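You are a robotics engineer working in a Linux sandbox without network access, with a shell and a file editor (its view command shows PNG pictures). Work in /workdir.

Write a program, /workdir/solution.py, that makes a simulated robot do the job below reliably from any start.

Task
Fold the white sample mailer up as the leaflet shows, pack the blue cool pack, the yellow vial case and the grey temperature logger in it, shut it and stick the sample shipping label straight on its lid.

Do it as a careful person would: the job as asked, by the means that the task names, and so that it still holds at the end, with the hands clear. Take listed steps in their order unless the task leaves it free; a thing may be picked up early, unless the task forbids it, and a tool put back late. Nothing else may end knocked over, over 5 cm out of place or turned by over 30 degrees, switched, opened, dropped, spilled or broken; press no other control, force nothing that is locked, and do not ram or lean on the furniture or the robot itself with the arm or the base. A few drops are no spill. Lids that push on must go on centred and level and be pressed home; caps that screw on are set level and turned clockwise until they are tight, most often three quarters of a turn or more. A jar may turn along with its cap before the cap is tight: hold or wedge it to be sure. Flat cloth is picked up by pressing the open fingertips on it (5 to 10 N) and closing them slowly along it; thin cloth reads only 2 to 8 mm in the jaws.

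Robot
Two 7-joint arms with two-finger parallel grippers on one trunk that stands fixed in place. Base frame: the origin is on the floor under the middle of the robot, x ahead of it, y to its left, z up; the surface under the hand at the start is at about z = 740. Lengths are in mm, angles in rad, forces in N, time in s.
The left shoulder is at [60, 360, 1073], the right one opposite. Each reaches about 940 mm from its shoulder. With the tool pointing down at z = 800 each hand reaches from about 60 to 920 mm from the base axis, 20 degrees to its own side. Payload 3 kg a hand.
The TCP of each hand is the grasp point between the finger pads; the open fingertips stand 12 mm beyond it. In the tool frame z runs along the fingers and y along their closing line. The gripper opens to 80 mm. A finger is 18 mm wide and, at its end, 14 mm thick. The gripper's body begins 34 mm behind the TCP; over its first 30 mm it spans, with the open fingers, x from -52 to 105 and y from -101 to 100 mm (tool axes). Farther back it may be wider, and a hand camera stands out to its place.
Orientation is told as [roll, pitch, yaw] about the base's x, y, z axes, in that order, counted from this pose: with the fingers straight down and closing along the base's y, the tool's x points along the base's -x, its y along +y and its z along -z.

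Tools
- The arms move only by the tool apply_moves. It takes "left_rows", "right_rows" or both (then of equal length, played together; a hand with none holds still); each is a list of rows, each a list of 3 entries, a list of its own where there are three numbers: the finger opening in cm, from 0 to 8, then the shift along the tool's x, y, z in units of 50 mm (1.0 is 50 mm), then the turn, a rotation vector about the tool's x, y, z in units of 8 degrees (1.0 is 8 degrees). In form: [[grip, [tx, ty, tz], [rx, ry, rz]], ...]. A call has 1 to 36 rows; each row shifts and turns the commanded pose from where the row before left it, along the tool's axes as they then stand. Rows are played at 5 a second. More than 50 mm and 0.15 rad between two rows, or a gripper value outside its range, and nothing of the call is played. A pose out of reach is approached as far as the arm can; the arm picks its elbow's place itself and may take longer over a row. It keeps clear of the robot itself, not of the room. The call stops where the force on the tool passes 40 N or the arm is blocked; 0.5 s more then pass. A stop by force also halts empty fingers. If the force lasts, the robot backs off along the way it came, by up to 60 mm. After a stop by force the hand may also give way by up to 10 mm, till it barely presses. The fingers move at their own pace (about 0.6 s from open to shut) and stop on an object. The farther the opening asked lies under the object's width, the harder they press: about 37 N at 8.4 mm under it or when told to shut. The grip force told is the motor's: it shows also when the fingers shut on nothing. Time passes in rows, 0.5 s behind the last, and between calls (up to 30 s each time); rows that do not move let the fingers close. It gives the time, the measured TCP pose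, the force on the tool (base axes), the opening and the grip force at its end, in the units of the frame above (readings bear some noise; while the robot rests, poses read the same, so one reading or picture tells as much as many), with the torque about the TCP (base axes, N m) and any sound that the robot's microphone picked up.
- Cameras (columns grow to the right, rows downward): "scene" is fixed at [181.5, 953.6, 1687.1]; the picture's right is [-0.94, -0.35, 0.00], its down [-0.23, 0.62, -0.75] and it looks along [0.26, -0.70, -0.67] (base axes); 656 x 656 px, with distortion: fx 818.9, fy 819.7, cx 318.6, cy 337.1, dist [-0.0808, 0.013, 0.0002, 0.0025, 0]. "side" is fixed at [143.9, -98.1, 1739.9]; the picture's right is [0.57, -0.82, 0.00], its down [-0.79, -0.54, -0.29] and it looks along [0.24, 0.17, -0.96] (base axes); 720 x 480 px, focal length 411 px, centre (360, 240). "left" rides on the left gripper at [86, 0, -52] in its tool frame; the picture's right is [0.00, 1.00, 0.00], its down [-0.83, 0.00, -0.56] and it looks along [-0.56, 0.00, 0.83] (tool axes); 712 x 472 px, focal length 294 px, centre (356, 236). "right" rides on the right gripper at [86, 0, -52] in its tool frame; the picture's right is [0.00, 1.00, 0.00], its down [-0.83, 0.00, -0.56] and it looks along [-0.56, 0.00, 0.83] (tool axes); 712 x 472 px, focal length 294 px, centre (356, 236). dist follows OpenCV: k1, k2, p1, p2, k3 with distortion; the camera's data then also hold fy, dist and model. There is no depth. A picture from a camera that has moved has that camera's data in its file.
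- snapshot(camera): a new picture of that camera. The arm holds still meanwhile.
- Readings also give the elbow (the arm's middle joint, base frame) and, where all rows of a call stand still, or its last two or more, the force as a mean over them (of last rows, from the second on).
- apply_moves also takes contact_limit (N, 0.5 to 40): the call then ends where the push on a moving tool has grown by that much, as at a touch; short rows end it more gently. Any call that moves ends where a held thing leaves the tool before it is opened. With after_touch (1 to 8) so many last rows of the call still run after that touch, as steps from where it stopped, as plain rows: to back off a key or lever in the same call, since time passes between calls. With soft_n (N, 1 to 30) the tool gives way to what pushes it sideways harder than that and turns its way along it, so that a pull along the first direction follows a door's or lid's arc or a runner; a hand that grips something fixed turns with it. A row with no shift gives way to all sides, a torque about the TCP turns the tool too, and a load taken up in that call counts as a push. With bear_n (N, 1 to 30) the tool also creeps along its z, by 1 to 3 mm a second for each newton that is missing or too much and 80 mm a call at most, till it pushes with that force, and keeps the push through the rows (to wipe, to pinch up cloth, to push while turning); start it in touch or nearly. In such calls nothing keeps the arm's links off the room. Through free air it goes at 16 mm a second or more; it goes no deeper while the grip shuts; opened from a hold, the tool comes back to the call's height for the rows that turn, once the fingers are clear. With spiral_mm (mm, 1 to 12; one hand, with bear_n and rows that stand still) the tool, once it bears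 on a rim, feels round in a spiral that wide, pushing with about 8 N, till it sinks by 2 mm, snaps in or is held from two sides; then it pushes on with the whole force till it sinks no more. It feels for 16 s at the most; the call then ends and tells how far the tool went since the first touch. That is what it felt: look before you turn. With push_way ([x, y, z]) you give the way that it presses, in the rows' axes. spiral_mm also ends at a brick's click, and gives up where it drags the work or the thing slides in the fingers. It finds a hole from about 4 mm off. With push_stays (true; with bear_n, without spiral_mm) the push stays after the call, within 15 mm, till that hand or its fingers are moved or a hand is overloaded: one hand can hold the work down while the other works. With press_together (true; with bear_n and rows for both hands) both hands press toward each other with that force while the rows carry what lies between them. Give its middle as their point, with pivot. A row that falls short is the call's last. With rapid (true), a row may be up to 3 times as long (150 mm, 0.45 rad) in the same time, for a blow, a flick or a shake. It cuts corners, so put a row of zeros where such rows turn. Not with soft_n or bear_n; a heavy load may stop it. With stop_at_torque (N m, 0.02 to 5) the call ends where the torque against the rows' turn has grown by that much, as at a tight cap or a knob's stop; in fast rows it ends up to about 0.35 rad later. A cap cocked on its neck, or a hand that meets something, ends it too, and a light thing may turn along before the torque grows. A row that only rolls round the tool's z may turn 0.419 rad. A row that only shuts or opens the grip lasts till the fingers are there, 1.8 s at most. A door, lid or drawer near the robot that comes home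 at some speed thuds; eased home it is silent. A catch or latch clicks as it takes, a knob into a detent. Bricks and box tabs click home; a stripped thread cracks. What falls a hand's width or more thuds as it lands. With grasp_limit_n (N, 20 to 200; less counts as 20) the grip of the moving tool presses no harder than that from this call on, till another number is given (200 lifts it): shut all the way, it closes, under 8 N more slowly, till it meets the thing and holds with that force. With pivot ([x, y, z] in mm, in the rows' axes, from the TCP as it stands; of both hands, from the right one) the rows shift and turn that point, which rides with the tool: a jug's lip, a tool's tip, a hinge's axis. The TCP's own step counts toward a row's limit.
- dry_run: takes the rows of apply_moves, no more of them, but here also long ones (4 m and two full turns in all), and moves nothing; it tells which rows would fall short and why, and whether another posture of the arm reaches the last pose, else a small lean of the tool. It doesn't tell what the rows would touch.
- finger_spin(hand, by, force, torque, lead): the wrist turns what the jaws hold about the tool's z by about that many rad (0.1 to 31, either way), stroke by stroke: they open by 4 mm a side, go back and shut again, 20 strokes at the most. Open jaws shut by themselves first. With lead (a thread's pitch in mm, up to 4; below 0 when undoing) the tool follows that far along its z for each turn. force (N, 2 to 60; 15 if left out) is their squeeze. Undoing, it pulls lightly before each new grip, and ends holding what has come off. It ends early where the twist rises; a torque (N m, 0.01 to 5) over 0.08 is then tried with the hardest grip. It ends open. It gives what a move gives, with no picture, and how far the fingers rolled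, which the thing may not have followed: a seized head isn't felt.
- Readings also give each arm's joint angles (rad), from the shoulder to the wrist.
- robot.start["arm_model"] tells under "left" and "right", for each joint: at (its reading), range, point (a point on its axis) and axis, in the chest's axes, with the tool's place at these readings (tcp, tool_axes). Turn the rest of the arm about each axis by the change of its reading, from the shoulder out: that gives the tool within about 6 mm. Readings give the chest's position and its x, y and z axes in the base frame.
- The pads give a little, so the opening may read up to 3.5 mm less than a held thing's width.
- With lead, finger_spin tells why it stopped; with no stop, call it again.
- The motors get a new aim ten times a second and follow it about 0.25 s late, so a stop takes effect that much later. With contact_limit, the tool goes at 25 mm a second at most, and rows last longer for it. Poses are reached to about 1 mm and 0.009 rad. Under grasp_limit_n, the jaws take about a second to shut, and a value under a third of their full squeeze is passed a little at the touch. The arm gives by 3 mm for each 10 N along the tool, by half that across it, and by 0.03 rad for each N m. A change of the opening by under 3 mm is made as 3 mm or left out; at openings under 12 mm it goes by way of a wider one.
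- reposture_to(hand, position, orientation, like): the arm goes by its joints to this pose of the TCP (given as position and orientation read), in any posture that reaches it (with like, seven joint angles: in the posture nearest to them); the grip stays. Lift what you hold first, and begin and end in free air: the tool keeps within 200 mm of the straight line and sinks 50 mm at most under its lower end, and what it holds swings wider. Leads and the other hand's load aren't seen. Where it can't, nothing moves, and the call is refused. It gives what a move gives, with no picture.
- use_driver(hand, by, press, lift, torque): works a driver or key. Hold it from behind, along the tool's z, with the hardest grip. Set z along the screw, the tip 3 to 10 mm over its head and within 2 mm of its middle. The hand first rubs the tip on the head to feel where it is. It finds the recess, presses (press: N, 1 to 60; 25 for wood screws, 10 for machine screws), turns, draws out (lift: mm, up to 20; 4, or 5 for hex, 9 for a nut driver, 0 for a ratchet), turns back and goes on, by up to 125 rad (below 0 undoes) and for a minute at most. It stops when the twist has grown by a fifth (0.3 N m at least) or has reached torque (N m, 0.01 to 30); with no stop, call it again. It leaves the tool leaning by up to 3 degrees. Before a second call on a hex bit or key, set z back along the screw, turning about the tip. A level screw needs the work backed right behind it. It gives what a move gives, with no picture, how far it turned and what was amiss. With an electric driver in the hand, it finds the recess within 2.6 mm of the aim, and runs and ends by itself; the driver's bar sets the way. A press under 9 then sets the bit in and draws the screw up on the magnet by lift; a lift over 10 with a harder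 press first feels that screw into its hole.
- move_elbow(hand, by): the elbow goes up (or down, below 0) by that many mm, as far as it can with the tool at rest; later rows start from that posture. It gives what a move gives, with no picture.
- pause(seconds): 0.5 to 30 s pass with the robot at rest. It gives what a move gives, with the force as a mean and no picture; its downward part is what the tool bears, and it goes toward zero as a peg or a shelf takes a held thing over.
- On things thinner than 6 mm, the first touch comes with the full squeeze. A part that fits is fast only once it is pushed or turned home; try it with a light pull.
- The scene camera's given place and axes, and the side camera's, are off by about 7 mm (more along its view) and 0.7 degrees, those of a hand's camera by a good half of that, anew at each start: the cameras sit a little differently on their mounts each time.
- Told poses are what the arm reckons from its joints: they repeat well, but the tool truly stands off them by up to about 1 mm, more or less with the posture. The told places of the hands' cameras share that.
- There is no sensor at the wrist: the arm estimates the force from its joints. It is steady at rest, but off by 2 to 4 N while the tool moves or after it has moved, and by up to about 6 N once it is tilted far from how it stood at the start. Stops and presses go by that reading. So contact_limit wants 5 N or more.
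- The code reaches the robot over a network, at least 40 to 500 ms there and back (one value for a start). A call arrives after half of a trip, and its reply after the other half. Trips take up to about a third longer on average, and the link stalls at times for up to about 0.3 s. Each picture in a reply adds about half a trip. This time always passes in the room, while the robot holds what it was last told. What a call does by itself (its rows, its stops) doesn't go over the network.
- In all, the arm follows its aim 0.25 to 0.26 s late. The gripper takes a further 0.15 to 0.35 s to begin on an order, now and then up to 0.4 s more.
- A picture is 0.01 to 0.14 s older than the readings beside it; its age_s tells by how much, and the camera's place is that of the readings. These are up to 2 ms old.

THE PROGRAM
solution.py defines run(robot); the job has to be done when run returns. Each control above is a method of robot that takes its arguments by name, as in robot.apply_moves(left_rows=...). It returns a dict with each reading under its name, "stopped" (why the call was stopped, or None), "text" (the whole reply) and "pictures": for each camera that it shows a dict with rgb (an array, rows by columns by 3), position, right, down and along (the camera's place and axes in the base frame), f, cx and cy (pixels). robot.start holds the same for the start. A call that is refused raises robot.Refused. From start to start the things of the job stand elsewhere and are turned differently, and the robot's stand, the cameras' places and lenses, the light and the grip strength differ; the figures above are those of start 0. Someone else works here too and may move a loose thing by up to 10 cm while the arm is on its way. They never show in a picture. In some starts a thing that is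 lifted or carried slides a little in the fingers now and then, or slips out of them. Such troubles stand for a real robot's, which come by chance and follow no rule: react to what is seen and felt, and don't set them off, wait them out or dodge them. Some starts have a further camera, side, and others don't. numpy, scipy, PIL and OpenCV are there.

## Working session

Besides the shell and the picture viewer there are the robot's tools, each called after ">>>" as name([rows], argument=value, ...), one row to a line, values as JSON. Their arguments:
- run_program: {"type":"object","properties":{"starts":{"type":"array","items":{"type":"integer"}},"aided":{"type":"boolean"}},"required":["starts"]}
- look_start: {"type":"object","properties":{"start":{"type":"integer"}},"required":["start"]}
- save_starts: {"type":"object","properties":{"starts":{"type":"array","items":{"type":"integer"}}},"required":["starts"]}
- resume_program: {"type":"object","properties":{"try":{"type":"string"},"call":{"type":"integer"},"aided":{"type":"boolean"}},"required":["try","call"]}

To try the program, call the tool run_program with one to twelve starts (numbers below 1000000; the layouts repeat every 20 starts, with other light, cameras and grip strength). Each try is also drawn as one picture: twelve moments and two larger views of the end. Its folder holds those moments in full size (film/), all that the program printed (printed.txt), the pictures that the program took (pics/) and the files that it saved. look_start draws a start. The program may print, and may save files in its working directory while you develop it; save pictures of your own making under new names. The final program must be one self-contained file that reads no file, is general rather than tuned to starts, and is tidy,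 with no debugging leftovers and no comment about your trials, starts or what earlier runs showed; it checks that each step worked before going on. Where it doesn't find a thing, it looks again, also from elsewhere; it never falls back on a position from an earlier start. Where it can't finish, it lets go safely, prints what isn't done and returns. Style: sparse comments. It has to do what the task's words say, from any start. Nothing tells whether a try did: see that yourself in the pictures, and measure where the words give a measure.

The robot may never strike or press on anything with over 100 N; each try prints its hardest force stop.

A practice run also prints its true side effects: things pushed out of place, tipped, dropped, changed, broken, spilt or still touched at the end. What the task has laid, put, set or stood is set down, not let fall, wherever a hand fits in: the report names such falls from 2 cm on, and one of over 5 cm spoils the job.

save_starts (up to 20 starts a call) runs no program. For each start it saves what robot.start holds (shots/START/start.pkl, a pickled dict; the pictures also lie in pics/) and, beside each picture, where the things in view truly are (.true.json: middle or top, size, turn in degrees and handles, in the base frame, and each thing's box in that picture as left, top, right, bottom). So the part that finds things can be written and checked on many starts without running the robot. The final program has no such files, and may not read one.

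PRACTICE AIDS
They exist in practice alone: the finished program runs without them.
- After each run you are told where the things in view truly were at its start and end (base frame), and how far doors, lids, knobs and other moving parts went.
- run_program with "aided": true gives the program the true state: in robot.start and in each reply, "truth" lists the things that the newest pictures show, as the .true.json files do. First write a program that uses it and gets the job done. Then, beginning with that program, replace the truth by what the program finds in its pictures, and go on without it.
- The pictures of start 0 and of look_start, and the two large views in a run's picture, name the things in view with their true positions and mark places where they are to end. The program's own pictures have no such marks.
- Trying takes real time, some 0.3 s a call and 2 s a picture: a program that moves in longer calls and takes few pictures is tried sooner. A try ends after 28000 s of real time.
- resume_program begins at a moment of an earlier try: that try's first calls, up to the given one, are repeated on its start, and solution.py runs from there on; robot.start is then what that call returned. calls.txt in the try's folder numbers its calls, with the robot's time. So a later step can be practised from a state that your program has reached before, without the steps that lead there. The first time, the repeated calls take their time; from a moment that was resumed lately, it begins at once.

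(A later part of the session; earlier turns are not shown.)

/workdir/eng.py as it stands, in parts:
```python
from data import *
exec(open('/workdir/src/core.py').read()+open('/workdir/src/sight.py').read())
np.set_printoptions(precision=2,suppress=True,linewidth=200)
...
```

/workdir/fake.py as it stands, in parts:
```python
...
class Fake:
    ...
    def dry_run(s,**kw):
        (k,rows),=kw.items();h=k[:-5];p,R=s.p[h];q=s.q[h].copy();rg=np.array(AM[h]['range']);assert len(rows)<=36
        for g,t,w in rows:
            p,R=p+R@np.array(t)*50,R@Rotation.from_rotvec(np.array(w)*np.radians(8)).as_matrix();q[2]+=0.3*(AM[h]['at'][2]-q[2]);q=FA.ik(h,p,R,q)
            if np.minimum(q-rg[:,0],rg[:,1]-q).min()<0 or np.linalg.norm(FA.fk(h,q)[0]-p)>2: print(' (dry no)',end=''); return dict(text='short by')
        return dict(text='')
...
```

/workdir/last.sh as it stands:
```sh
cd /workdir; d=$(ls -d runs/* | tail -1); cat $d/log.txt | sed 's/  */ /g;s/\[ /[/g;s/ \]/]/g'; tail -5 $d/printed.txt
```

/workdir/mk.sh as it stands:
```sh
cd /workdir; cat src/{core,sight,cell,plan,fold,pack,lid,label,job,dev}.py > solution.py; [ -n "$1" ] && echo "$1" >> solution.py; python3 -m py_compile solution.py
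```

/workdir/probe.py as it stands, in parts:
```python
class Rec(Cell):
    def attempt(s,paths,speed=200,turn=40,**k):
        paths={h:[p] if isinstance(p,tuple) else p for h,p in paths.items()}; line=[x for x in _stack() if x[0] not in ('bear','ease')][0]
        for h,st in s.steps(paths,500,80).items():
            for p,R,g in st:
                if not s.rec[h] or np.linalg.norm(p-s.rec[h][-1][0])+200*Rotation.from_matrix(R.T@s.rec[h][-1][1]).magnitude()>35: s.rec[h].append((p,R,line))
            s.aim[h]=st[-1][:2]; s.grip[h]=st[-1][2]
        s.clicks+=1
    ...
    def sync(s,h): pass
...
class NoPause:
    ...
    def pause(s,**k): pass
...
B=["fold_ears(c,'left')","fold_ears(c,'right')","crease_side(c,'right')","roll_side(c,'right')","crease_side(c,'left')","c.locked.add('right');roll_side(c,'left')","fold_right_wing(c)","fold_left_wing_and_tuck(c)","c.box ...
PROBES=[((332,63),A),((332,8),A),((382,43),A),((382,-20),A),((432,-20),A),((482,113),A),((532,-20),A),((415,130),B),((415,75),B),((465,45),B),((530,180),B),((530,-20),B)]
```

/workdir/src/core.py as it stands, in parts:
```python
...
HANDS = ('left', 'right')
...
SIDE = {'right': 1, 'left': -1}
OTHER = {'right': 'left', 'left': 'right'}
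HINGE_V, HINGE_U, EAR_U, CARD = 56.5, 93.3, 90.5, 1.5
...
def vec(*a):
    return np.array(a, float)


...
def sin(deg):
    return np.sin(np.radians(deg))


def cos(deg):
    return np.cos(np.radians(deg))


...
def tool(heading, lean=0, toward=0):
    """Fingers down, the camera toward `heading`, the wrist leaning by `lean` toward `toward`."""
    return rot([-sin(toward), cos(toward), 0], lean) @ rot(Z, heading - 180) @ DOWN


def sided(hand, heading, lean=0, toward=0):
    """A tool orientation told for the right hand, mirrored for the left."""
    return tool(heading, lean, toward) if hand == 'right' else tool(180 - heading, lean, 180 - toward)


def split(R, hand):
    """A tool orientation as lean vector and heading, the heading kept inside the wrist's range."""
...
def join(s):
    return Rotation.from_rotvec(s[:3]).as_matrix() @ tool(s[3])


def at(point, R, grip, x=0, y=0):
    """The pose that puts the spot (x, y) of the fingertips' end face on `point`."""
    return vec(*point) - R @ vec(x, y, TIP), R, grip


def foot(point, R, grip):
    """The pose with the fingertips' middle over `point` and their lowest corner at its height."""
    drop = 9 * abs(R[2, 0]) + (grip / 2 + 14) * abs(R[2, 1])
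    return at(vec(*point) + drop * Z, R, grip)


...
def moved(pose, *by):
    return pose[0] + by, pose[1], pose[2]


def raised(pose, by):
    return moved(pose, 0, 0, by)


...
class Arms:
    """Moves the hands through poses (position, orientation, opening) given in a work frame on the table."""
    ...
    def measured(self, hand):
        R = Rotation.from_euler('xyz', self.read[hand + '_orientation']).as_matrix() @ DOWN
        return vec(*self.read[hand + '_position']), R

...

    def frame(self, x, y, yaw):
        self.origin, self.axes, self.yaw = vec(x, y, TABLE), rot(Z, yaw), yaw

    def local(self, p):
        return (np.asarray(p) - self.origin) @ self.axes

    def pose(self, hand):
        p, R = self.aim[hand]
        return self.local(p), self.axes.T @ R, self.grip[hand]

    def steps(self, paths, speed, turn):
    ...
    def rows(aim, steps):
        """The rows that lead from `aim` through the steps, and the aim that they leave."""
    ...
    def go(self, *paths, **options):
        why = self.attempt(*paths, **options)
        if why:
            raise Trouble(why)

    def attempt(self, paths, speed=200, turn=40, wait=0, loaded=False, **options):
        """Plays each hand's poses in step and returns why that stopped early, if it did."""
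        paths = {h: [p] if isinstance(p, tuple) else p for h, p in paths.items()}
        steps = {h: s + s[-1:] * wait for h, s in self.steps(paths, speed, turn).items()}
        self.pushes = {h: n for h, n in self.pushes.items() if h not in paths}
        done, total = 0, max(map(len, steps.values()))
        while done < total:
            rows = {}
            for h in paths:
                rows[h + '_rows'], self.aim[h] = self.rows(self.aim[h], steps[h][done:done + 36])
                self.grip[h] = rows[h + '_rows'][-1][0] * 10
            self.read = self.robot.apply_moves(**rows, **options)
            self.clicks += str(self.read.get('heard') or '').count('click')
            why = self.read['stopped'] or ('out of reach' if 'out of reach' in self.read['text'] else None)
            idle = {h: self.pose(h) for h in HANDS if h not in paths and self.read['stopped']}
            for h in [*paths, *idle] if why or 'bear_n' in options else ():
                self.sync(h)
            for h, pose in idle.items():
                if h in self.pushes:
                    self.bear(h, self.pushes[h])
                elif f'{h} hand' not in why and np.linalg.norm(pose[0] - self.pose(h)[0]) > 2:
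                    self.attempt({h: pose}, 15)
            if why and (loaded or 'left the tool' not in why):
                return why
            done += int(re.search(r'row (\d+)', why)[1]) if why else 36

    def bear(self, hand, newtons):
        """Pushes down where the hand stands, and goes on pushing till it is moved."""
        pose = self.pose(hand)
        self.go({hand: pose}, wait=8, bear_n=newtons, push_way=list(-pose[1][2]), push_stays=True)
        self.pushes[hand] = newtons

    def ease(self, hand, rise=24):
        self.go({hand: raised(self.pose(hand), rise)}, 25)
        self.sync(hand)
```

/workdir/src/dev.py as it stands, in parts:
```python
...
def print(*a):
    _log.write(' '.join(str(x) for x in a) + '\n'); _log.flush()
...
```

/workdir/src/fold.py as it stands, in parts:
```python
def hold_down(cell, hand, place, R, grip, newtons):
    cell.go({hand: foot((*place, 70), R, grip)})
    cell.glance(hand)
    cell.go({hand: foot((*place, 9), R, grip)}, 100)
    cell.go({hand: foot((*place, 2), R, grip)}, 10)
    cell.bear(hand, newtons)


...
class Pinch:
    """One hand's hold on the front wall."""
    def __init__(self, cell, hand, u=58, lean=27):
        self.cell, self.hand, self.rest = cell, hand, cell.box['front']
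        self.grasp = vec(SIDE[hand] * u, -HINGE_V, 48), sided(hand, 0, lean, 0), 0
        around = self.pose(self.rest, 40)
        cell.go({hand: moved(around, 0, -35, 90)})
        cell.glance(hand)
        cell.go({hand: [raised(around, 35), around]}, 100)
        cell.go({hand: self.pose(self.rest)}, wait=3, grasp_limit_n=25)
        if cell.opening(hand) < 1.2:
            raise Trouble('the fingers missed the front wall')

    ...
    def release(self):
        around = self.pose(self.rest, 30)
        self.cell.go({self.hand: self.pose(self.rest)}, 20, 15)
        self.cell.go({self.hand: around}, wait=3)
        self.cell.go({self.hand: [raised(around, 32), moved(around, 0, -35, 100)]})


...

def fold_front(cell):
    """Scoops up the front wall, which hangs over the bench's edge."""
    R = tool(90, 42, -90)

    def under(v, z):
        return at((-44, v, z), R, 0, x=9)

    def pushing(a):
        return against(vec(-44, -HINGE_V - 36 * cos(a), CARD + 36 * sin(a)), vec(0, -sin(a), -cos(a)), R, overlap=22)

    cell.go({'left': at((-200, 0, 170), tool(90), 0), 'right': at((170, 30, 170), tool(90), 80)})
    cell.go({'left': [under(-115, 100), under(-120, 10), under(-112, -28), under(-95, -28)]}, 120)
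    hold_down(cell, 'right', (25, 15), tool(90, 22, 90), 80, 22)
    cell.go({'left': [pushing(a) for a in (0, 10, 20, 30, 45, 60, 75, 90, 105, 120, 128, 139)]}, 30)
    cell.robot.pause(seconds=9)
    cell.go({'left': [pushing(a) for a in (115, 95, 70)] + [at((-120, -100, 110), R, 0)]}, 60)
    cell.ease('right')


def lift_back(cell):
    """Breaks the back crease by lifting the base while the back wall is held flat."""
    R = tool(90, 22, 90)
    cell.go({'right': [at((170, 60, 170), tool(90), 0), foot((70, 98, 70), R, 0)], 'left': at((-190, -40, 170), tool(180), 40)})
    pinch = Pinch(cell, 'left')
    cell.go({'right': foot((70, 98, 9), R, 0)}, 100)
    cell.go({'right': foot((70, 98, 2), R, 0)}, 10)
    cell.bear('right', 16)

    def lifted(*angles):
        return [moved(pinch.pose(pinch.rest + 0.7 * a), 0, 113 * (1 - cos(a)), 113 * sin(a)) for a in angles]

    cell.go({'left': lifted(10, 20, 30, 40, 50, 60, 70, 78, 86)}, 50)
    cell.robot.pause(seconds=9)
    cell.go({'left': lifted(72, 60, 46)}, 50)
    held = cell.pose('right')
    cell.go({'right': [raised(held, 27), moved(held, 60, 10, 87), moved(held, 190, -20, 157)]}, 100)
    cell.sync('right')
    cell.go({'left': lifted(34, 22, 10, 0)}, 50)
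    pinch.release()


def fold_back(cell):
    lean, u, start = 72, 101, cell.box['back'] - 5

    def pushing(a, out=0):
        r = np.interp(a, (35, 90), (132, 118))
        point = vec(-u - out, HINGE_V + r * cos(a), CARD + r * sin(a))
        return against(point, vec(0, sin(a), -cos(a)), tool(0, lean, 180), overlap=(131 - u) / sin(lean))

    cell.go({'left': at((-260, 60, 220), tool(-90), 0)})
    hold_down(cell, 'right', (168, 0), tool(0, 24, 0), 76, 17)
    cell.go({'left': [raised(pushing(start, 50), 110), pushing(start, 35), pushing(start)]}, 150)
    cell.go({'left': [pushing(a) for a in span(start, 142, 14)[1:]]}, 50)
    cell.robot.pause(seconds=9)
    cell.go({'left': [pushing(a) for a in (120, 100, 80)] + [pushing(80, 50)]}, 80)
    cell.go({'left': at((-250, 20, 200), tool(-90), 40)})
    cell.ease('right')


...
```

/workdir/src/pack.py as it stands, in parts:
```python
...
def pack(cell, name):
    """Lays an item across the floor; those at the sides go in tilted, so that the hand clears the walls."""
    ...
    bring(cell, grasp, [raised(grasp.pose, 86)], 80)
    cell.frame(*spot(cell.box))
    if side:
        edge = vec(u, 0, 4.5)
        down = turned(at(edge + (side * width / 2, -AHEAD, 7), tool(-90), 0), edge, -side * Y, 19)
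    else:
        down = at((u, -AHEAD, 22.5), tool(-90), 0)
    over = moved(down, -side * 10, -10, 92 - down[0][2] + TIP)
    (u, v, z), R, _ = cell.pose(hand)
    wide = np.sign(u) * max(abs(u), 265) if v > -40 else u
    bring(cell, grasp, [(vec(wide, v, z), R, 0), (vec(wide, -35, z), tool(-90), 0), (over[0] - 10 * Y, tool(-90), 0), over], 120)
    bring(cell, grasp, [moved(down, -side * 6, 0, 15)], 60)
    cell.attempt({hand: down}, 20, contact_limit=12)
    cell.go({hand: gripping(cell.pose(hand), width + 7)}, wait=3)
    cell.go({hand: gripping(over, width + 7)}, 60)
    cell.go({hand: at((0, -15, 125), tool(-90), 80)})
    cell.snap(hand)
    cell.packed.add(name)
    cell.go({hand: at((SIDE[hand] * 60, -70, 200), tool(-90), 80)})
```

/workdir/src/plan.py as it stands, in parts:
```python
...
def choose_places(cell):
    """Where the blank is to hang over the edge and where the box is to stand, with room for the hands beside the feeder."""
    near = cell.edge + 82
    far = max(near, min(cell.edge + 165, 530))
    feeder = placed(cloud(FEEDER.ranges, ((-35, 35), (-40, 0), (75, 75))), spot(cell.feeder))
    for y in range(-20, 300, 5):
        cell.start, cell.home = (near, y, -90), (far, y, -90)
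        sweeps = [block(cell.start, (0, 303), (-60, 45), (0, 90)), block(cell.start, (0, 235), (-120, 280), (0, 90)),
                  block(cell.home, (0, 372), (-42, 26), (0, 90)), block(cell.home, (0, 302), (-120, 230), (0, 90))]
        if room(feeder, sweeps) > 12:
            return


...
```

```bash
cd /workdir && cp -r src old/src_052 && python3 - <<'EOF'
import re
f=open('src/fold.py').read()
a=f.index('def fold_front(cell):'); b=f.index('def fold_back(cell):')
f=f[:a]+'''def fold_front(cell):
    """Scoops up the front wall, which hangs over the bench's edge."""
    def under(v, z):
        return at((44, v, z), tool(-90, 15, -90), 0, x=-9)

    def pushing(a):
        lean = np.interp(a, (45, 120), (24, 42))
        slope, depth = max(a, 90 - lean), np.interp(a, (90, 139), (22, 13))
        rim = vec(44, -HINGE_V - 57 * cos(a) - CARD * sin(a), CARD + 57 * sin(a) - CARD * cos(a))
        return at(rim + depth * vec(0, cos(slope), -sin(slope)), tool(-90, lean, -90), 0, x=-9)

    cell.go({'right': at((200, -20, 170), tool(-90), 0), 'left': at((-170, 30, 170), tool(90), 80)})
    cell.go({'right': [under(-118, 100), under(-121, 10), under(-117, -10), under(-113, -28), raised(pushing(0), -6)]}, 100)
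    hold_down(cell, 'left', (-25, 15), tool(90, 22, 90), 80, 22)
    cell.go({'right': [pushing(a) for a in (0, 10, 20, 30, 45, 60, 75, 90, 105, 120, 128, 139)]}, 30)
    cell.robot.pause(seconds=9)
    cell.go({'right': [pushing(a) for a in (115, 95, 70)] + [at((130, -100, 110), tool(-90, 15, -90), 0)]}, 60)
    cell.ease('left')


def lift_back(cell):
    """Breaks the back crease by lifting the base while the back wall is held flat."""
    R = tool(90, 22, 90)
    cell.go({'left': [at((-170, 60, 170), tool(90), 0), foot((-70, 98, 70), R, 0)], 'right': at((190, -40, 170), tool(0), 40)})
    pinch = Pinch(cell, 'right')
    cell.go({'left': foot((-70, 98, 9), R, 0)}, 100)
    cell.go({'left': foot((-70, 98, 2), R, 0)}, 10)
    cell.bear('left', 16)

    def lifted(*angles):
        return [moved(pinch.pose(pinch.rest + 0.7 * a), 0, 113 * (1 - cos(a)), 113 * sin(a)) for a in angles]

    cell.go({'right': lifted(10, 20, 30, 40, 50, 60, 70, 78, 86)}, 50)
    cell.robot.pause(seconds=9)
    cell.go({'right': lifted(72, 60, 46)}, 50)
    held = cell.pose('left')
    cell.go({'left': [raised(held, 27), moved(held, -60, 10, 87), moved(held, -190, -20, 157)]}, 100)
    cell.sync('left')
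    cell.go({'right': lifted(34, 22, 10, 0)}, 50)
    pinch.release()


'''+f[b:]
f=f.replace("moved(around, 0, -35, 90)","moved(around, 0, -10, 90)").replace("moved(around, 0, -35, 100)","moved(around, 0, -10, 100)")
open('src/fold.py','w').write(f)

f=open('src/plan.py').read()
f=f.replace("near = cell.edge + 82","near = cell.edge + 93")
f=f.replace("for y in range(-20, 300, 5):","for y in range(40 if near < 370 else 0, 300, 5):")
open('src/plan.py','w').write(f)

f=open('src/core.py').read()
f=f.replace("""            why = self.read['stopped'] or ('out of reach' if 'out of reach' in self.read['text'] else None)
""","""            short = [max(float(mm), 100 * float(rad)) for mm, rad in re.findall(r'short by ([\\d.]+) mm and ([\\d.]+)', self.read['text'])]
            why = self.read['stopped'] or ('out of reach' if max(short, default=0) > 12 else None)
""")
open('src/core.py','w').write(f)

f=open('src/pack.py').read()
f=f.replace("""    (u, v, z), R, _ = cell.pose(hand)
    wide = np.sign(u) * max(abs(u), 265) if v > -40 else u
""","""    (across, v, z), R, _ = cell.pose(hand)
    wide = np.sign(across) * max(abs(across), 265) if v > -40 else across
""")
open('src/pack.py','w').write(f)
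f=open('probe.py').read()
f=f[:f.index('PROBES=[')]+'PROBES=[((343,40),A),((343,130),A),((393,0),A),((393,45),A),((443,0),A),((493,180),A),((543,0),A),((543,180),A)]\n'
open('probe.py','w').write(f)
EOF
grep -h "OOR" runs/04*/log.txt runs/05*/log.txt | cut -c1-260 | head -5; bash mk.sh; timeout 500 python3 t5.py "range(20)" 2>&1 | cut -c1-200; bash mk.sh "$(cat probe.py)"
```

```text
  ! 267 left hand OOR: row 35 (row 35: joint 2, 6 at its end (1 is at the shoulder); short by 4.0 mm and 0.07 rad)
  ! 22 left hand OOR: row 11 (row 11: the arm is stretched; short by 18.0 mm and 0.017 rad)
0 [393. 110. -90.] [465. 110. -90.] [((-1, 1), [0, 0], array([467., 110., 182.])), ((1, 1), [0, 270], array([393., 110., 270.]))] ['cool pack', 'vial case']
      cool l c0 w48 lean0 [446. 342.] -> [445. 400.] lift 28
      vial l c0 w45 lean0 [625. 240.] -> [625. 400.] lift 28
1 [543.   5. -90.] [543.   5. -90.] [((1, -1), [270, 270], array([543.,   5., -90.]))] ['vial case']
      vial l c0 w45 lean0 [710. 187.] -> [655. 300.] lift 28
2 [443.  45. -90.] [515.  45. -90.] [((1, 1), [270, 270], array([443.,  45., -90.]))] ['cool pack']
      cool l c0 w48 lean0 [681. 200.] -> [695. 340.] lift 28
3 [543.  65. -90.] [543.  65. -90.] [((1, -1), [270, 270], array([543.,  65., -90.]))] ['cool pack', 'vial case']
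      vial l c13 w45 lean0 [781. 265.] -> [775. 360.] lift 28
      cool l c20 w48 lean0 [537. 258.] -> [535. 380.] lift 28
4 [493. 180. -90.] [530. 180. -90.] [((1, -1), [270, 270], array([493., 180., -90.]))] ['cool pack', 'vial case', 'logger']
      cool l c0 w48 lean0 [521. 375.] -> [525. 480.] lift 28
      vial l c14 w45 lean0 [676. 420.] -> [685. 480.] lift 28
      logg r c150 w65 lean25 [ 626. -238.] -> [ 625. -320.] lift 28
5 [393.  60. -90.] [465.  60. -90.] [((1, -1), [270, 270], array([393.,  60., -90.]))] ['cool pack', 'vial case']
      vial l c0 w45 lean0 [599. 146.] -> [605. 360.] lift 28
      cool l c2 w48 lean0 [373. 233.] -> [365. 360.] lift 28
6 [493.   5. -90.] [530.   5. -90.] [((1, -1), [270, 270], array([493.,   5., -90.]))] ['cool pack', 'vial case', 'logger']
      cool l c0 w48 lean0 [547. 238.] -> [545. 320.] lift 28
      vial l c14 w45 lean14 [758.  78.] -> [765. 300.] lift 28
      logg r c40 w65 lean0 [ 585. -486.] -> [ 525. -420.] lift 28
7 [343.  75. -90.] [415.  75. -90.] [((1, -1), [270, 270], array([343.,  75., -90.]))] ['cool pack', 'vial case', 'logger']
      cool l c15 w48 lean15 [331. 261.] -> [375. 380.] lift 28
      vial l c40 w71 lean0 [623. 226.] -> [615. 380.] lift 28
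      logg r c40 w65 lean0 [ 459. -360.] -> [ 435. -340.] lift 28
8 [493.  20. -90.] [530.  20. -90.] [((1, 1), [270, 270], array([493.,  20., -90.]))] ['cool pack', 'vial case', 'logger']
      cool l c0 w48 lean0 [605. 255.] -> [605. 320.] lift 28
      vial l c25 w45 lean0 [743. 270.] -> [745. 320.] lift 28
      logg r c54 w65 lean14 [ 578. -400.] -> [ 525. -420.] lift 28
9 [493.  50. -90.] [530.  50. -90.] [((1, 1), [270, 270], array([493.,  50., -90.]))] ['vial case']
      vial l c3 w45 lean0 [709. 121.] -> [705. 340.] lift 28
10 [393. 110. -90.] [465. 110. -90.] [((1, -1), [270, 270], array([393., 110., -90.]))] ['cool pack', 'vial case']
      cool l c0 w48 lean0 [489. 347.] -> [485. 400.] lift 28
      vial l c0 w45 lean0 [658. 286.] -> [665. 420.] lift 28
11 [443.  20. -90.] [515.  20. -90.] [((1, 1), [270, 270], array([443.,  20., -90.]))] ['cool pack', 'vial case']
      cool l c0 w48 lean0 [453. 276.] -> [455. 300.] lift 28
      vial l c0 w45 lean0 [680. 150.] -> [675. 320.] lift 28
12 [343. 130. -90.] [415. 130. -90.] [((1, -1), [270, 270], array([343., 130., -90.]))] ['cool pack', 'vial case']
      vial l c13 w45 lean0 [517. 300.] -> [515. 440.] lift 28
      cool l c27 w48 lean0 [393. 365.] -> [395. 440.] lift 28
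13 [443.  60. -90.] [515.  60. -90.] [((1, 1), [0, 270], array([443.,  60., -90.]))] ['cool pack', 'vial case']
      vial l c0 w45 lean0 [452. 208.] -> [435. 360.] lift 28
      cool l c44 w48 lean0 [530. 316.] -> [555. 360.] lift 28
14 [393.  45. -90.] [465.  45. -90.] [((1, -1), [270, 270], array([393.,  45., -90.]))] ['cool pack', 'vial case']
      cool l c0 w48 lean0 [487. 257.] -> [485. 340.] lift 28
      vial l c12 w45 lean0 [668. 120.] -> [665. 340.] lift 28
15 [493.  70. -90.] [530.  70. -90.] [((1, 1), [270, 270], array([493.,  70., -90.]))] ['cool pack', 'vial case']
      cool l c0 w48 lean0 [492. 252.] -> [485. 360.] lift 28
      vial l c13 w45 lean0 [753. 144.] -> [745. 360.] lift 28
16 [493.   0. -90.] [530.   0. -90.] [((-1, 1), [90, 0], array([567.,   0., 182.])), ((1, 1), [0, 270], array([493.,   0., 270.]))] ['cool pack', 'vial case', 'logger']
      cool l c0 w48 lean0 [537. 243.] -> [545. 300.] lift 28
      logg r c40 w65 lean0 [ 517. -356.] -> [ 485. -360.] lift 28
      vial l c107 w71 lean25 [817.  65.] -> [785. 300.] lift 28
17 [393. 100. -90.] [465. 100. -90.] [((1, 1), [270, 270], array([393., 100., -90.]))] ['cool pack', 'vial case']
      cool l c0 w48 lean0 [693. 344.] -> [685. 400.] lift 28
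      vial l c0 w45 lean0 [604. 224.] -> [585. 400.] lift 28
18 [493. 120. -90.] [530. 120. -90.] [((1, -1), [270, 270], array([493., 120., -90.]))] ['cool pack', 'vial case']
      vial l c0 w45 lean0 [685. 307.] -> [685. 400.] lift 28
      cool l c13 w48 lean0 [498. 329.] -> [505. 420.] lift 28
19 [443.   0. -90.] [515.   0. -90.] [((1, 1), [270, 270], array([443.,   0., -90.]))] ['cool pack', 'vial case']
      cool l c0 w48 lean0 [451. 214.] -> [455. 300.] lift 28
      vial l c0 w45 lean0 [619. 245.] -> [615. 300.] lift 28
```

```bash
cd /workdir && python3 - <<'EOF'
f=open('src/core.py').read()
a=f.index("            short = [max(float(mm)"); b=f.index("            idle = {h")
f=f[:a]+"""            why, short = self.read['stopped'], 'out of reach' in self.read['text']
            if short and not why and max(map(self.miss, paths)) > 12:
                why = 'out of reach'
"""+f[b:]
f=f.replace("for h in [*paths, *idle] if why or 'bear_n' in options else ():","for h in [*paths, *idle] if why or short or 'bear_n' in options else ():")
f=f.replace("""    def frame(self, x, y, yaw):""","""    def miss(self, hand):
        (p, R), (q, Q) = self.aim[hand], self.measured(hand)
        return np.linalg.norm(p - q) + 100 * Rotation.from_matrix(R.T @ Q).magnitude()

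    def frame(self, x, y, yaw):""")
open('src/core.py','w').write(f)
EOF
bash mk.sh "$(cat probe.py)"
```

```text
(no output)
```

>>> run_program(starts=[3], aided=true)

```text
start 3: the program ran to its end; ended at 118 s after 96 calls; force stops 0; side effects: none; picture: runs/053_start3/film.png
truly, at the start (base frame, mm): white sample mailer middle [574.0, -62.0, 741.0], turned -72.0 degrees; blue cool pack middle [537.0, 258.0, 748.0], turned -130.0 degrees; white sample mailer inside top [578.0, -61.0, 743.0], turned -72.0 degrees; yellow vial case middle [781.0, 265.0, 749.0], turned 170.0 degrees; grey temperature logger middle [543.0, -330.0, 748.0], turned -169.0 degrees; sample shipping label middle [709.0, -341.0, 815.0], turned -67.0 degrees; white sample mailer left lid wing middle [703.0, 90.0, 741.0], turned to 0.0 degrees (shut 90.0, open 0.0); white sample mailer left back ear middle [618.0, 74.0, 741.0], turned to 0.0 degrees (shut 90.0, open 0.0); white sample mailer right front ear middle [531.0, -197.0, 741.0], turned to -0.0 degrees (shut 90.0, open 0.0); white sample mailer left inner wall middle [515.0, 115.0, 741.0], turned to 0.0 degrees (shut 90.0, open 0.0); white sample mailer left wall top middle [525.0, 85.0, 741.0], turned to 0.0 degrees (shut 90.0, open 0.0); white sample mailer right inner wall middle [633.0, -239.0, 741.0], turned to 0.0 degrees (shut 90.0, open 0.0); white sample mailer right wall top middle [623.0, -209.0, 741.0], turned to 0.0 degrees (shut 90.0, open 0.0); white sample mailer right outer wall middle [613.0, -178.0, 741.0], turned to -0.0 degrees (shut 90.0, open 0.0); white sample mailer left outer wall middle [536.0, 54.0, 741.0], turned to -0.0 degrees (shut 90.0, open 0.0); white sample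 mailer lid middle [735.0, -8.0, 741.0], turned to -0.0 degrees (shut 90.0, open 0.0)
truly, at the end (base frame, mm): white sample mailer middle [574.0, -62.0, 741.0], turned -72.0 degrees; blue cool pack middle [537.0, 258.0, 748.0], turned -130.0 degrees; white sample mailer inside top [578.0, -61.0, 743.0], turned -72.0 degrees; yellow vial case middle [781.0, 265.0, 749.0], turned 170.0 degrees; grey temperature logger middle [543.0, -330.0, 748.0], turned -169.0 degrees; sample shipping label middle [709.0, -341.0, 815.0], turned -67.0 degrees; white sample mailer left outer wall middle [536.0, 54.0, 741.0], turned to -0.0 degrees (shut 90.0, open 0.0); white sample mailer left wall top middle [525.0, 85.0, 741.0], turned to 0.0 degrees (shut 90.0, open 0.0); white sample mailer left front ear middle [458.0, 20.0, 741.0], turned to -0.0 degrees (shut 90.0, open 0.0); white sample mailer left inner wall middle [515.0, 115.0, 741.0], turned to 0.0 degrees (shut 90.0, open 0.0); white sample mailer left back ear middle [618.0, 74.0, 741.0], turned to 0.0 degrees (shut 90.0, open 0.0); white sample mailer front wall middle [494.0, -89.0, 741.0], turned to 0.0 degrees (shut 90.0, open 0.0); white sample mailer back wall middle [656.0, -35.0, 741.0], turned to -0.0 degrees (shut 90.0, open 0.0); white sample mailer left lid wing middle [703.0, 90.0, 741.0], turned to 0.0 degrees (shut 90.0, open 0.0); white sample mailer lid middle [735.0, -8.0, 741.0], turned to -0.0 degrees (shut 90.0, open 0.0); white sample mailer right outer wall middle [613.0, -178.0, 741.0], turned to -0.0 degrees (shut 90.0, open 0.0)
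truly, parts that move: white sample mailer left lid wing turns from 90 (shut) to 0 (open) degrees: 0 at the start, 0 to 0 on the way, 0 at the end; white sample mailer left back ear turns from 90 (shut) to 0 (open) degrees: 0 at the start, 0 to 0 on the way, 0 at the end; white sample mailer right front ear turns from 90 (shut) to 0 (open) degrees: -0 at the start, -0 to -0 on the way, -0 at the end; white sample mailer left inner wall turns from 90 (shut) to 0 (open) degrees: 0 at the start, 0 to 0 on the way, 0 at the end; white sample mailer left wall top turns from 90 (shut) to 0 (open) degrees: 0 at the start, 0 to 0 on the way, 0 at the end; white sample mailer right inner wall turns from 90 (shut) to 0 (open) degrees: 0 at the start, 0 to 0 on the way, 0 at the end; white sample mailer right wall top turns from 90 (shut) to 0 (open) degrees: 0 at the start, 0 to 0 on the way, 0 at the end; white sample mailer right outer wall turns from 90 (shut) to 0 (open) degrees: -0 at the start, -0 to -0 on the way, -0 at the end
```

```bash
cd /workdir && cat runs/053_start3/log.txt | cut -c1-220 | head -40; tail -3 runs/053_start3/printed.txt | cut -c1-200
```

```text
343 40 r fold_front(c) | fold_f:794 the arm would meet the robot7/0.14; 1
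343 130 r fold_front(c) | fold_f:794 the arm would meet the robot7/0.14; 1
393 0 r fold_front(c) | fold_f:794 the arm would meet the robot6/0.122; 1
393 45 r fold_front(c) | fold_f:794 the arm would meet the robot6/0.14; 1
543 180 r lift_back(c) | lift_b:814 the arm is stretched6/0.035; 1
```

```bash
cd /workdir && sed -n '794p;814p' solution.py
```

```text
    cell.go({'right': [under(-118, 100), under(-121, 10), under(-117, -10), under(-113, -28), raised(pushing(0), -6)]}, 100)
    cell.go({'right': lifted(10, 20, 30, 40, 50, 60, 70, 78, 86)}, 50)
```

```bash
cd /workdir && cat > probe2.py <<'EOF'
def dry(real,h,path):
    (p,R),rows=real.aim[h],[]; st=real.steps({h:path},700,110)[h]
    for q,Q,_ in st[:36]: rows.append([8.0,list(R.T@(q-p)/50),list(Rotation.from_matrix(R.T@Q).as_rotvec()/np.radians(8))]); p,R=q,Q
    t=real.robot.dry_run(**{h+'_rows':rows})['text']
    m=re.findall(r'row (\d+): ([^;(]*)[^\n]*?short by ([\d.]+) mm(?: and ([\d.]+))?',t)
    return 'ok' if not m else ' '.join(f"{a}/{len(st)}@{real.local(st[int(a)-1][0]).round()} {w[-22:]} {float(d):.0f}/{r}" for a,w,d,r in m)+' '+' '.join(t.split())[:40]
def run(robot):
    real=Arms(robot)
    for x,y in ((343,40),(343,130),(393,0),(393,110)):
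        for h in HANDS:
            s=SIDE[h]; real.frame(425,y,-90); real.attempt({OTHER[h]:at((-s*400,60,330),sided(OTHER[h],0),80)}); real.attempt({h:at((s*135,-20,200),sided(h,-20,20,-20),80)})
            real.frame(x,y,-90)
            for hd in (-90,90):
                fx=9*np.sign(hd)
                def under(v,z): return at((s*44,v,z),tool(hd,15,-90),0,x=fx)
                def pushing(a):
                    lean = np.interp(a, (45, 120), (24, 42))
                    slope, depth = max(a, 90 - lean), np.interp(a, (90, 139), (22, 13))
                    rim = vec(s*44, -HINGE_V - 57 * cos(a) - CARD * sin(a), CARD + 57 * sin(a) - CARD * cos(a))
                    return at(rim + depth * vec(0, cos(slope), -sin(slope)), tool(hd, lean, -90), 0, x=fx)
                print(x,y,h,hd,dry(real,h,[at((s*200,-20,170),tool(hd),0),under(-100,60),under(-121,10),under(-113,-28)]+[pushing(a) for a in (0,20,45,75,105,139)]))
EOF
bash mk.sh "$(cat probe2.py)"
```

```text
(no output)
```

>>> run_program(starts=[3], aided=true)

```text
start 3: the program ran to its end; ended at 48 s after 32 calls; force stops 0; side effects: none; picture: runs/054_start3/film.png
truly, at the start (base frame, mm): white sample mailer middle [574.0, -62.0, 741.0], turned -72.0 degrees; blue cool pack middle [537.0, 258.0, 748.0], turned -130.0 degrees; white sample mailer inside top [578.0, -61.0, 743.0], turned -72.0 degrees; yellow vial case middle [781.0, 265.0, 749.0], turned 170.0 degrees; grey temperature logger middle [543.0, -330.0, 748.0], turned -169.0 degrees; sample shipping label middle [709.0, -341.0, 815.0], turned -67.0 degrees; white sample mailer left lid wing middle [703.0, 90.0, 741.0], turned to 0.0 degrees (shut 90.0, open 0.0); white sample mailer left back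 ear middle [618.0, 74.0, 741.0], turned to 0.0 degrees (shut 90.0, open 0.0); white sample mailer right front ear middle [531.0, -197.0, 741.0], turned to -0.0 degrees (shut 90.0, open 0.0); white sample mailer left inner wall middle [515.0, 115.0, 741.0], turned to 0.0 degrees (shut 90.0, open 0.0); white sample mailer left wall top middle [525.0, 85.0, 741.0], turned to 0.0 degrees (shut 90.0, open 0.0); white sample mailer right inner wall middle [633.0, -239.0, 741.0], turned to 0.0 degrees (shut 90.0, open 0.0); white sample mailer right wall top middle [623.0, -209.0, 741.0], turned to 0.0 degrees (shut 90.0, open 0.0); white sample mailer right outer wall middle [613.0, -178.0, 741.0], turned to -0.0 degrees (shut 90.0, open 0.0); white sample mailer left outer wall middle [536.0, 54.0, 741.0], turned to -0.0 degrees (shut 90.0, open 0.0); white sample mailer lid middle [735.0, -8.0, 741.0], turned to -0.0 degrees (shut 90.0, open 0.0)
truly, at the end (base frame, mm): white sample mailer middle [574.0, -62.0, 741.0], turned -72.0 degrees; blue cool pack middle [537.0, 258.0, 748.0], turned -130.0 degrees; white sample mailer inside top [578.0, -61.0, 743.0], turned -72.0 degrees; yellow vial case middle [781.0, 265.0, 749.0], turned 170.0 degrees; grey temperature logger middle [543.0, -330.0, 748.0], turned -169.0 degrees; sample shipping label middle [709.0, -341.0, 815.0], turned -67.0 degrees; white sample mailer left front ear middle [458.0, 20.0, 741.0], turned to -0.0 degrees (shut 90.0, open 0.0); white sample mailer front wall middle [494.0, -89.0, 741.0], turned to 0.0 degrees (shut 90.0, open 0.0); white sample mailer left outer wall middle [536.0, 54.0, 741.0], turned to -0.0 degrees (shut 90.0, open 0.0); white sample mailer left wall top middle [525.0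, 85.0, 741.0], turned to 0.0 degrees (shut 90.0, open 0.0); white sample mailer left inner wall middle [515.0, 115.0, 741.0], turned to 0.0 degrees (shut 90.0, open 0.0); white sample mailer right front ear middle [531.0, -197.0, 741.0], turned to -0.0 degrees (shut 90.0, open 0.0); white sample mailer left back ear middle [618.0, 74.0, 741.0], turned to 0.0 degrees (shut 90.0, open 0.0); white sample mailer back wall middle [656.0, -35.0, 741.0], turned to -0.0 degrees (shut 90.0, open 0.0); white sample mailer right outer wall middle [613.0, -178.0, 741.0], turned to -0.0 degrees (shut 90.0, open 0.0); white sample mailer right wall top middle [623.0, -209.0, 741.0], turned to 0.0 degrees (shut 90.0, open 0.0)
truly, parts that move: white sample mailer left lid wing turns from 90 (shut) to 0 (open) degrees: 0 at the start, 0 to 0 on the way, 0 at the end; white sample mailer left back ear turns from 90 (shut) to 0 (open) degrees: 0 at the start, 0 to 0 on the way, 0 at the end; white sample mailer right front ear turns from 90 (shut) to 0 (open) degrees: -0 at the start, -0 to -0 on the way, -0 at the end; white sample mailer left inner wall turns from 90 (shut) to 0 (open) degrees: 0 at the start, 0 to 0 on the way, 0 at the end; white sample mailer left wall top turns from 90 (shut) to 0 (open) degrees: 0 at the start, 0 to 0 on the way, 0 at the end; white sample mailer right inner wall turns from 90 (shut) to 0 (open) degrees: 0 at the start, 0 to 0 on the way, 0 at the end; white sample mailer right wall top turns from 90 (shut) to 0 (open) degrees: 0 at the start, 0 to 0 on the way, 0 at the end; white sample mailer right outer wall turns from 90 (shut) to 0 (open) degrees: -0 at the start, -0 to -0 on the way, -0 at the end
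```

```bash
cd /workdir && ./last.sh | cut -c1-220 | head -40
```

```text
343 40 left -90 10/15@[-44. -118. -13.] meet the robot's body 9/0.14 left hand would fall short: row 10 (row 
343 40 left 90 ok
343 40 right -90 10/15@[44. -118. -13.] meet the robot's body 9/0.14 right hand would fall short: row 10 (row
343 40 right 90 ok
343 130 left -90 6/15@[-122. -66. 126.] meet the robot's body 89/0.105 left hand would fall short: row 6, 7, 8,
343 130 left 90 6/16@[-200. -20. 182.] joint 4, 7 at its end 4/0.052 left hand would fall short: row 6, 7, 8,
343 130 right -90 10/15@[44. -118. -13.] meet the robot's body 8/0.14 right hand would fall short: row 10 (row
343 130 right 90 ok
393 0 left -90 10/15@[-44. -118. -13.] meet the robot's body 8/0.122 left hand would fall short: row 10 (row 
393 0 left 90 ok
393 0 right -90 10/15@[44. -118. -13.] meet the robot's body 8/0.122 right hand would fall short: row 10 (row
393 0 right 90 ok
393 110 left -90 10/15@[-44. -118. -13.] meet the robot's body 8/0.122 left hand would fall short: row 10, 14 (
393 110 left 90 ok
393 110 right -90 10/15@[44. -118. -13.] meet the robot's body 8/0.122 right hand would fall short: row 10 (row
393 110 right 90 ok
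```

```bash
cd /workdir && python3 - <<'EOF'
f=open('src/fold.py').read()
f=f.replace("return at((44, v, z), tool(-90, 15, -90), 0, x=-9)","return at((44, v, z), tool(90, 15, -90), 0, x=9)")
f=f.replace("tool(-90, lean, -90), 0, x=-9)","tool(90, lean, -90), 0, x=9)")
f=f.replace("{'right': at((200, -20, 170), tool(-90), 0), 'left': at((-170","{'right': at((200, -20, 170), tool(90), 0), 'left': at((-170")
f=f.replace("[under(-118, 100), under(-121, 10)","[under(-100, 70), under(-121, 14)")
f=f.replace("[at((130, -100, 110), tool(-90, 15, -90), 0)]","[at((130, -90, 110), tool(90, 15, -90), 0)]")
open('src/fold.py','w').write(f)
EOF
bash mk.sh
```

```text
(no output)
```

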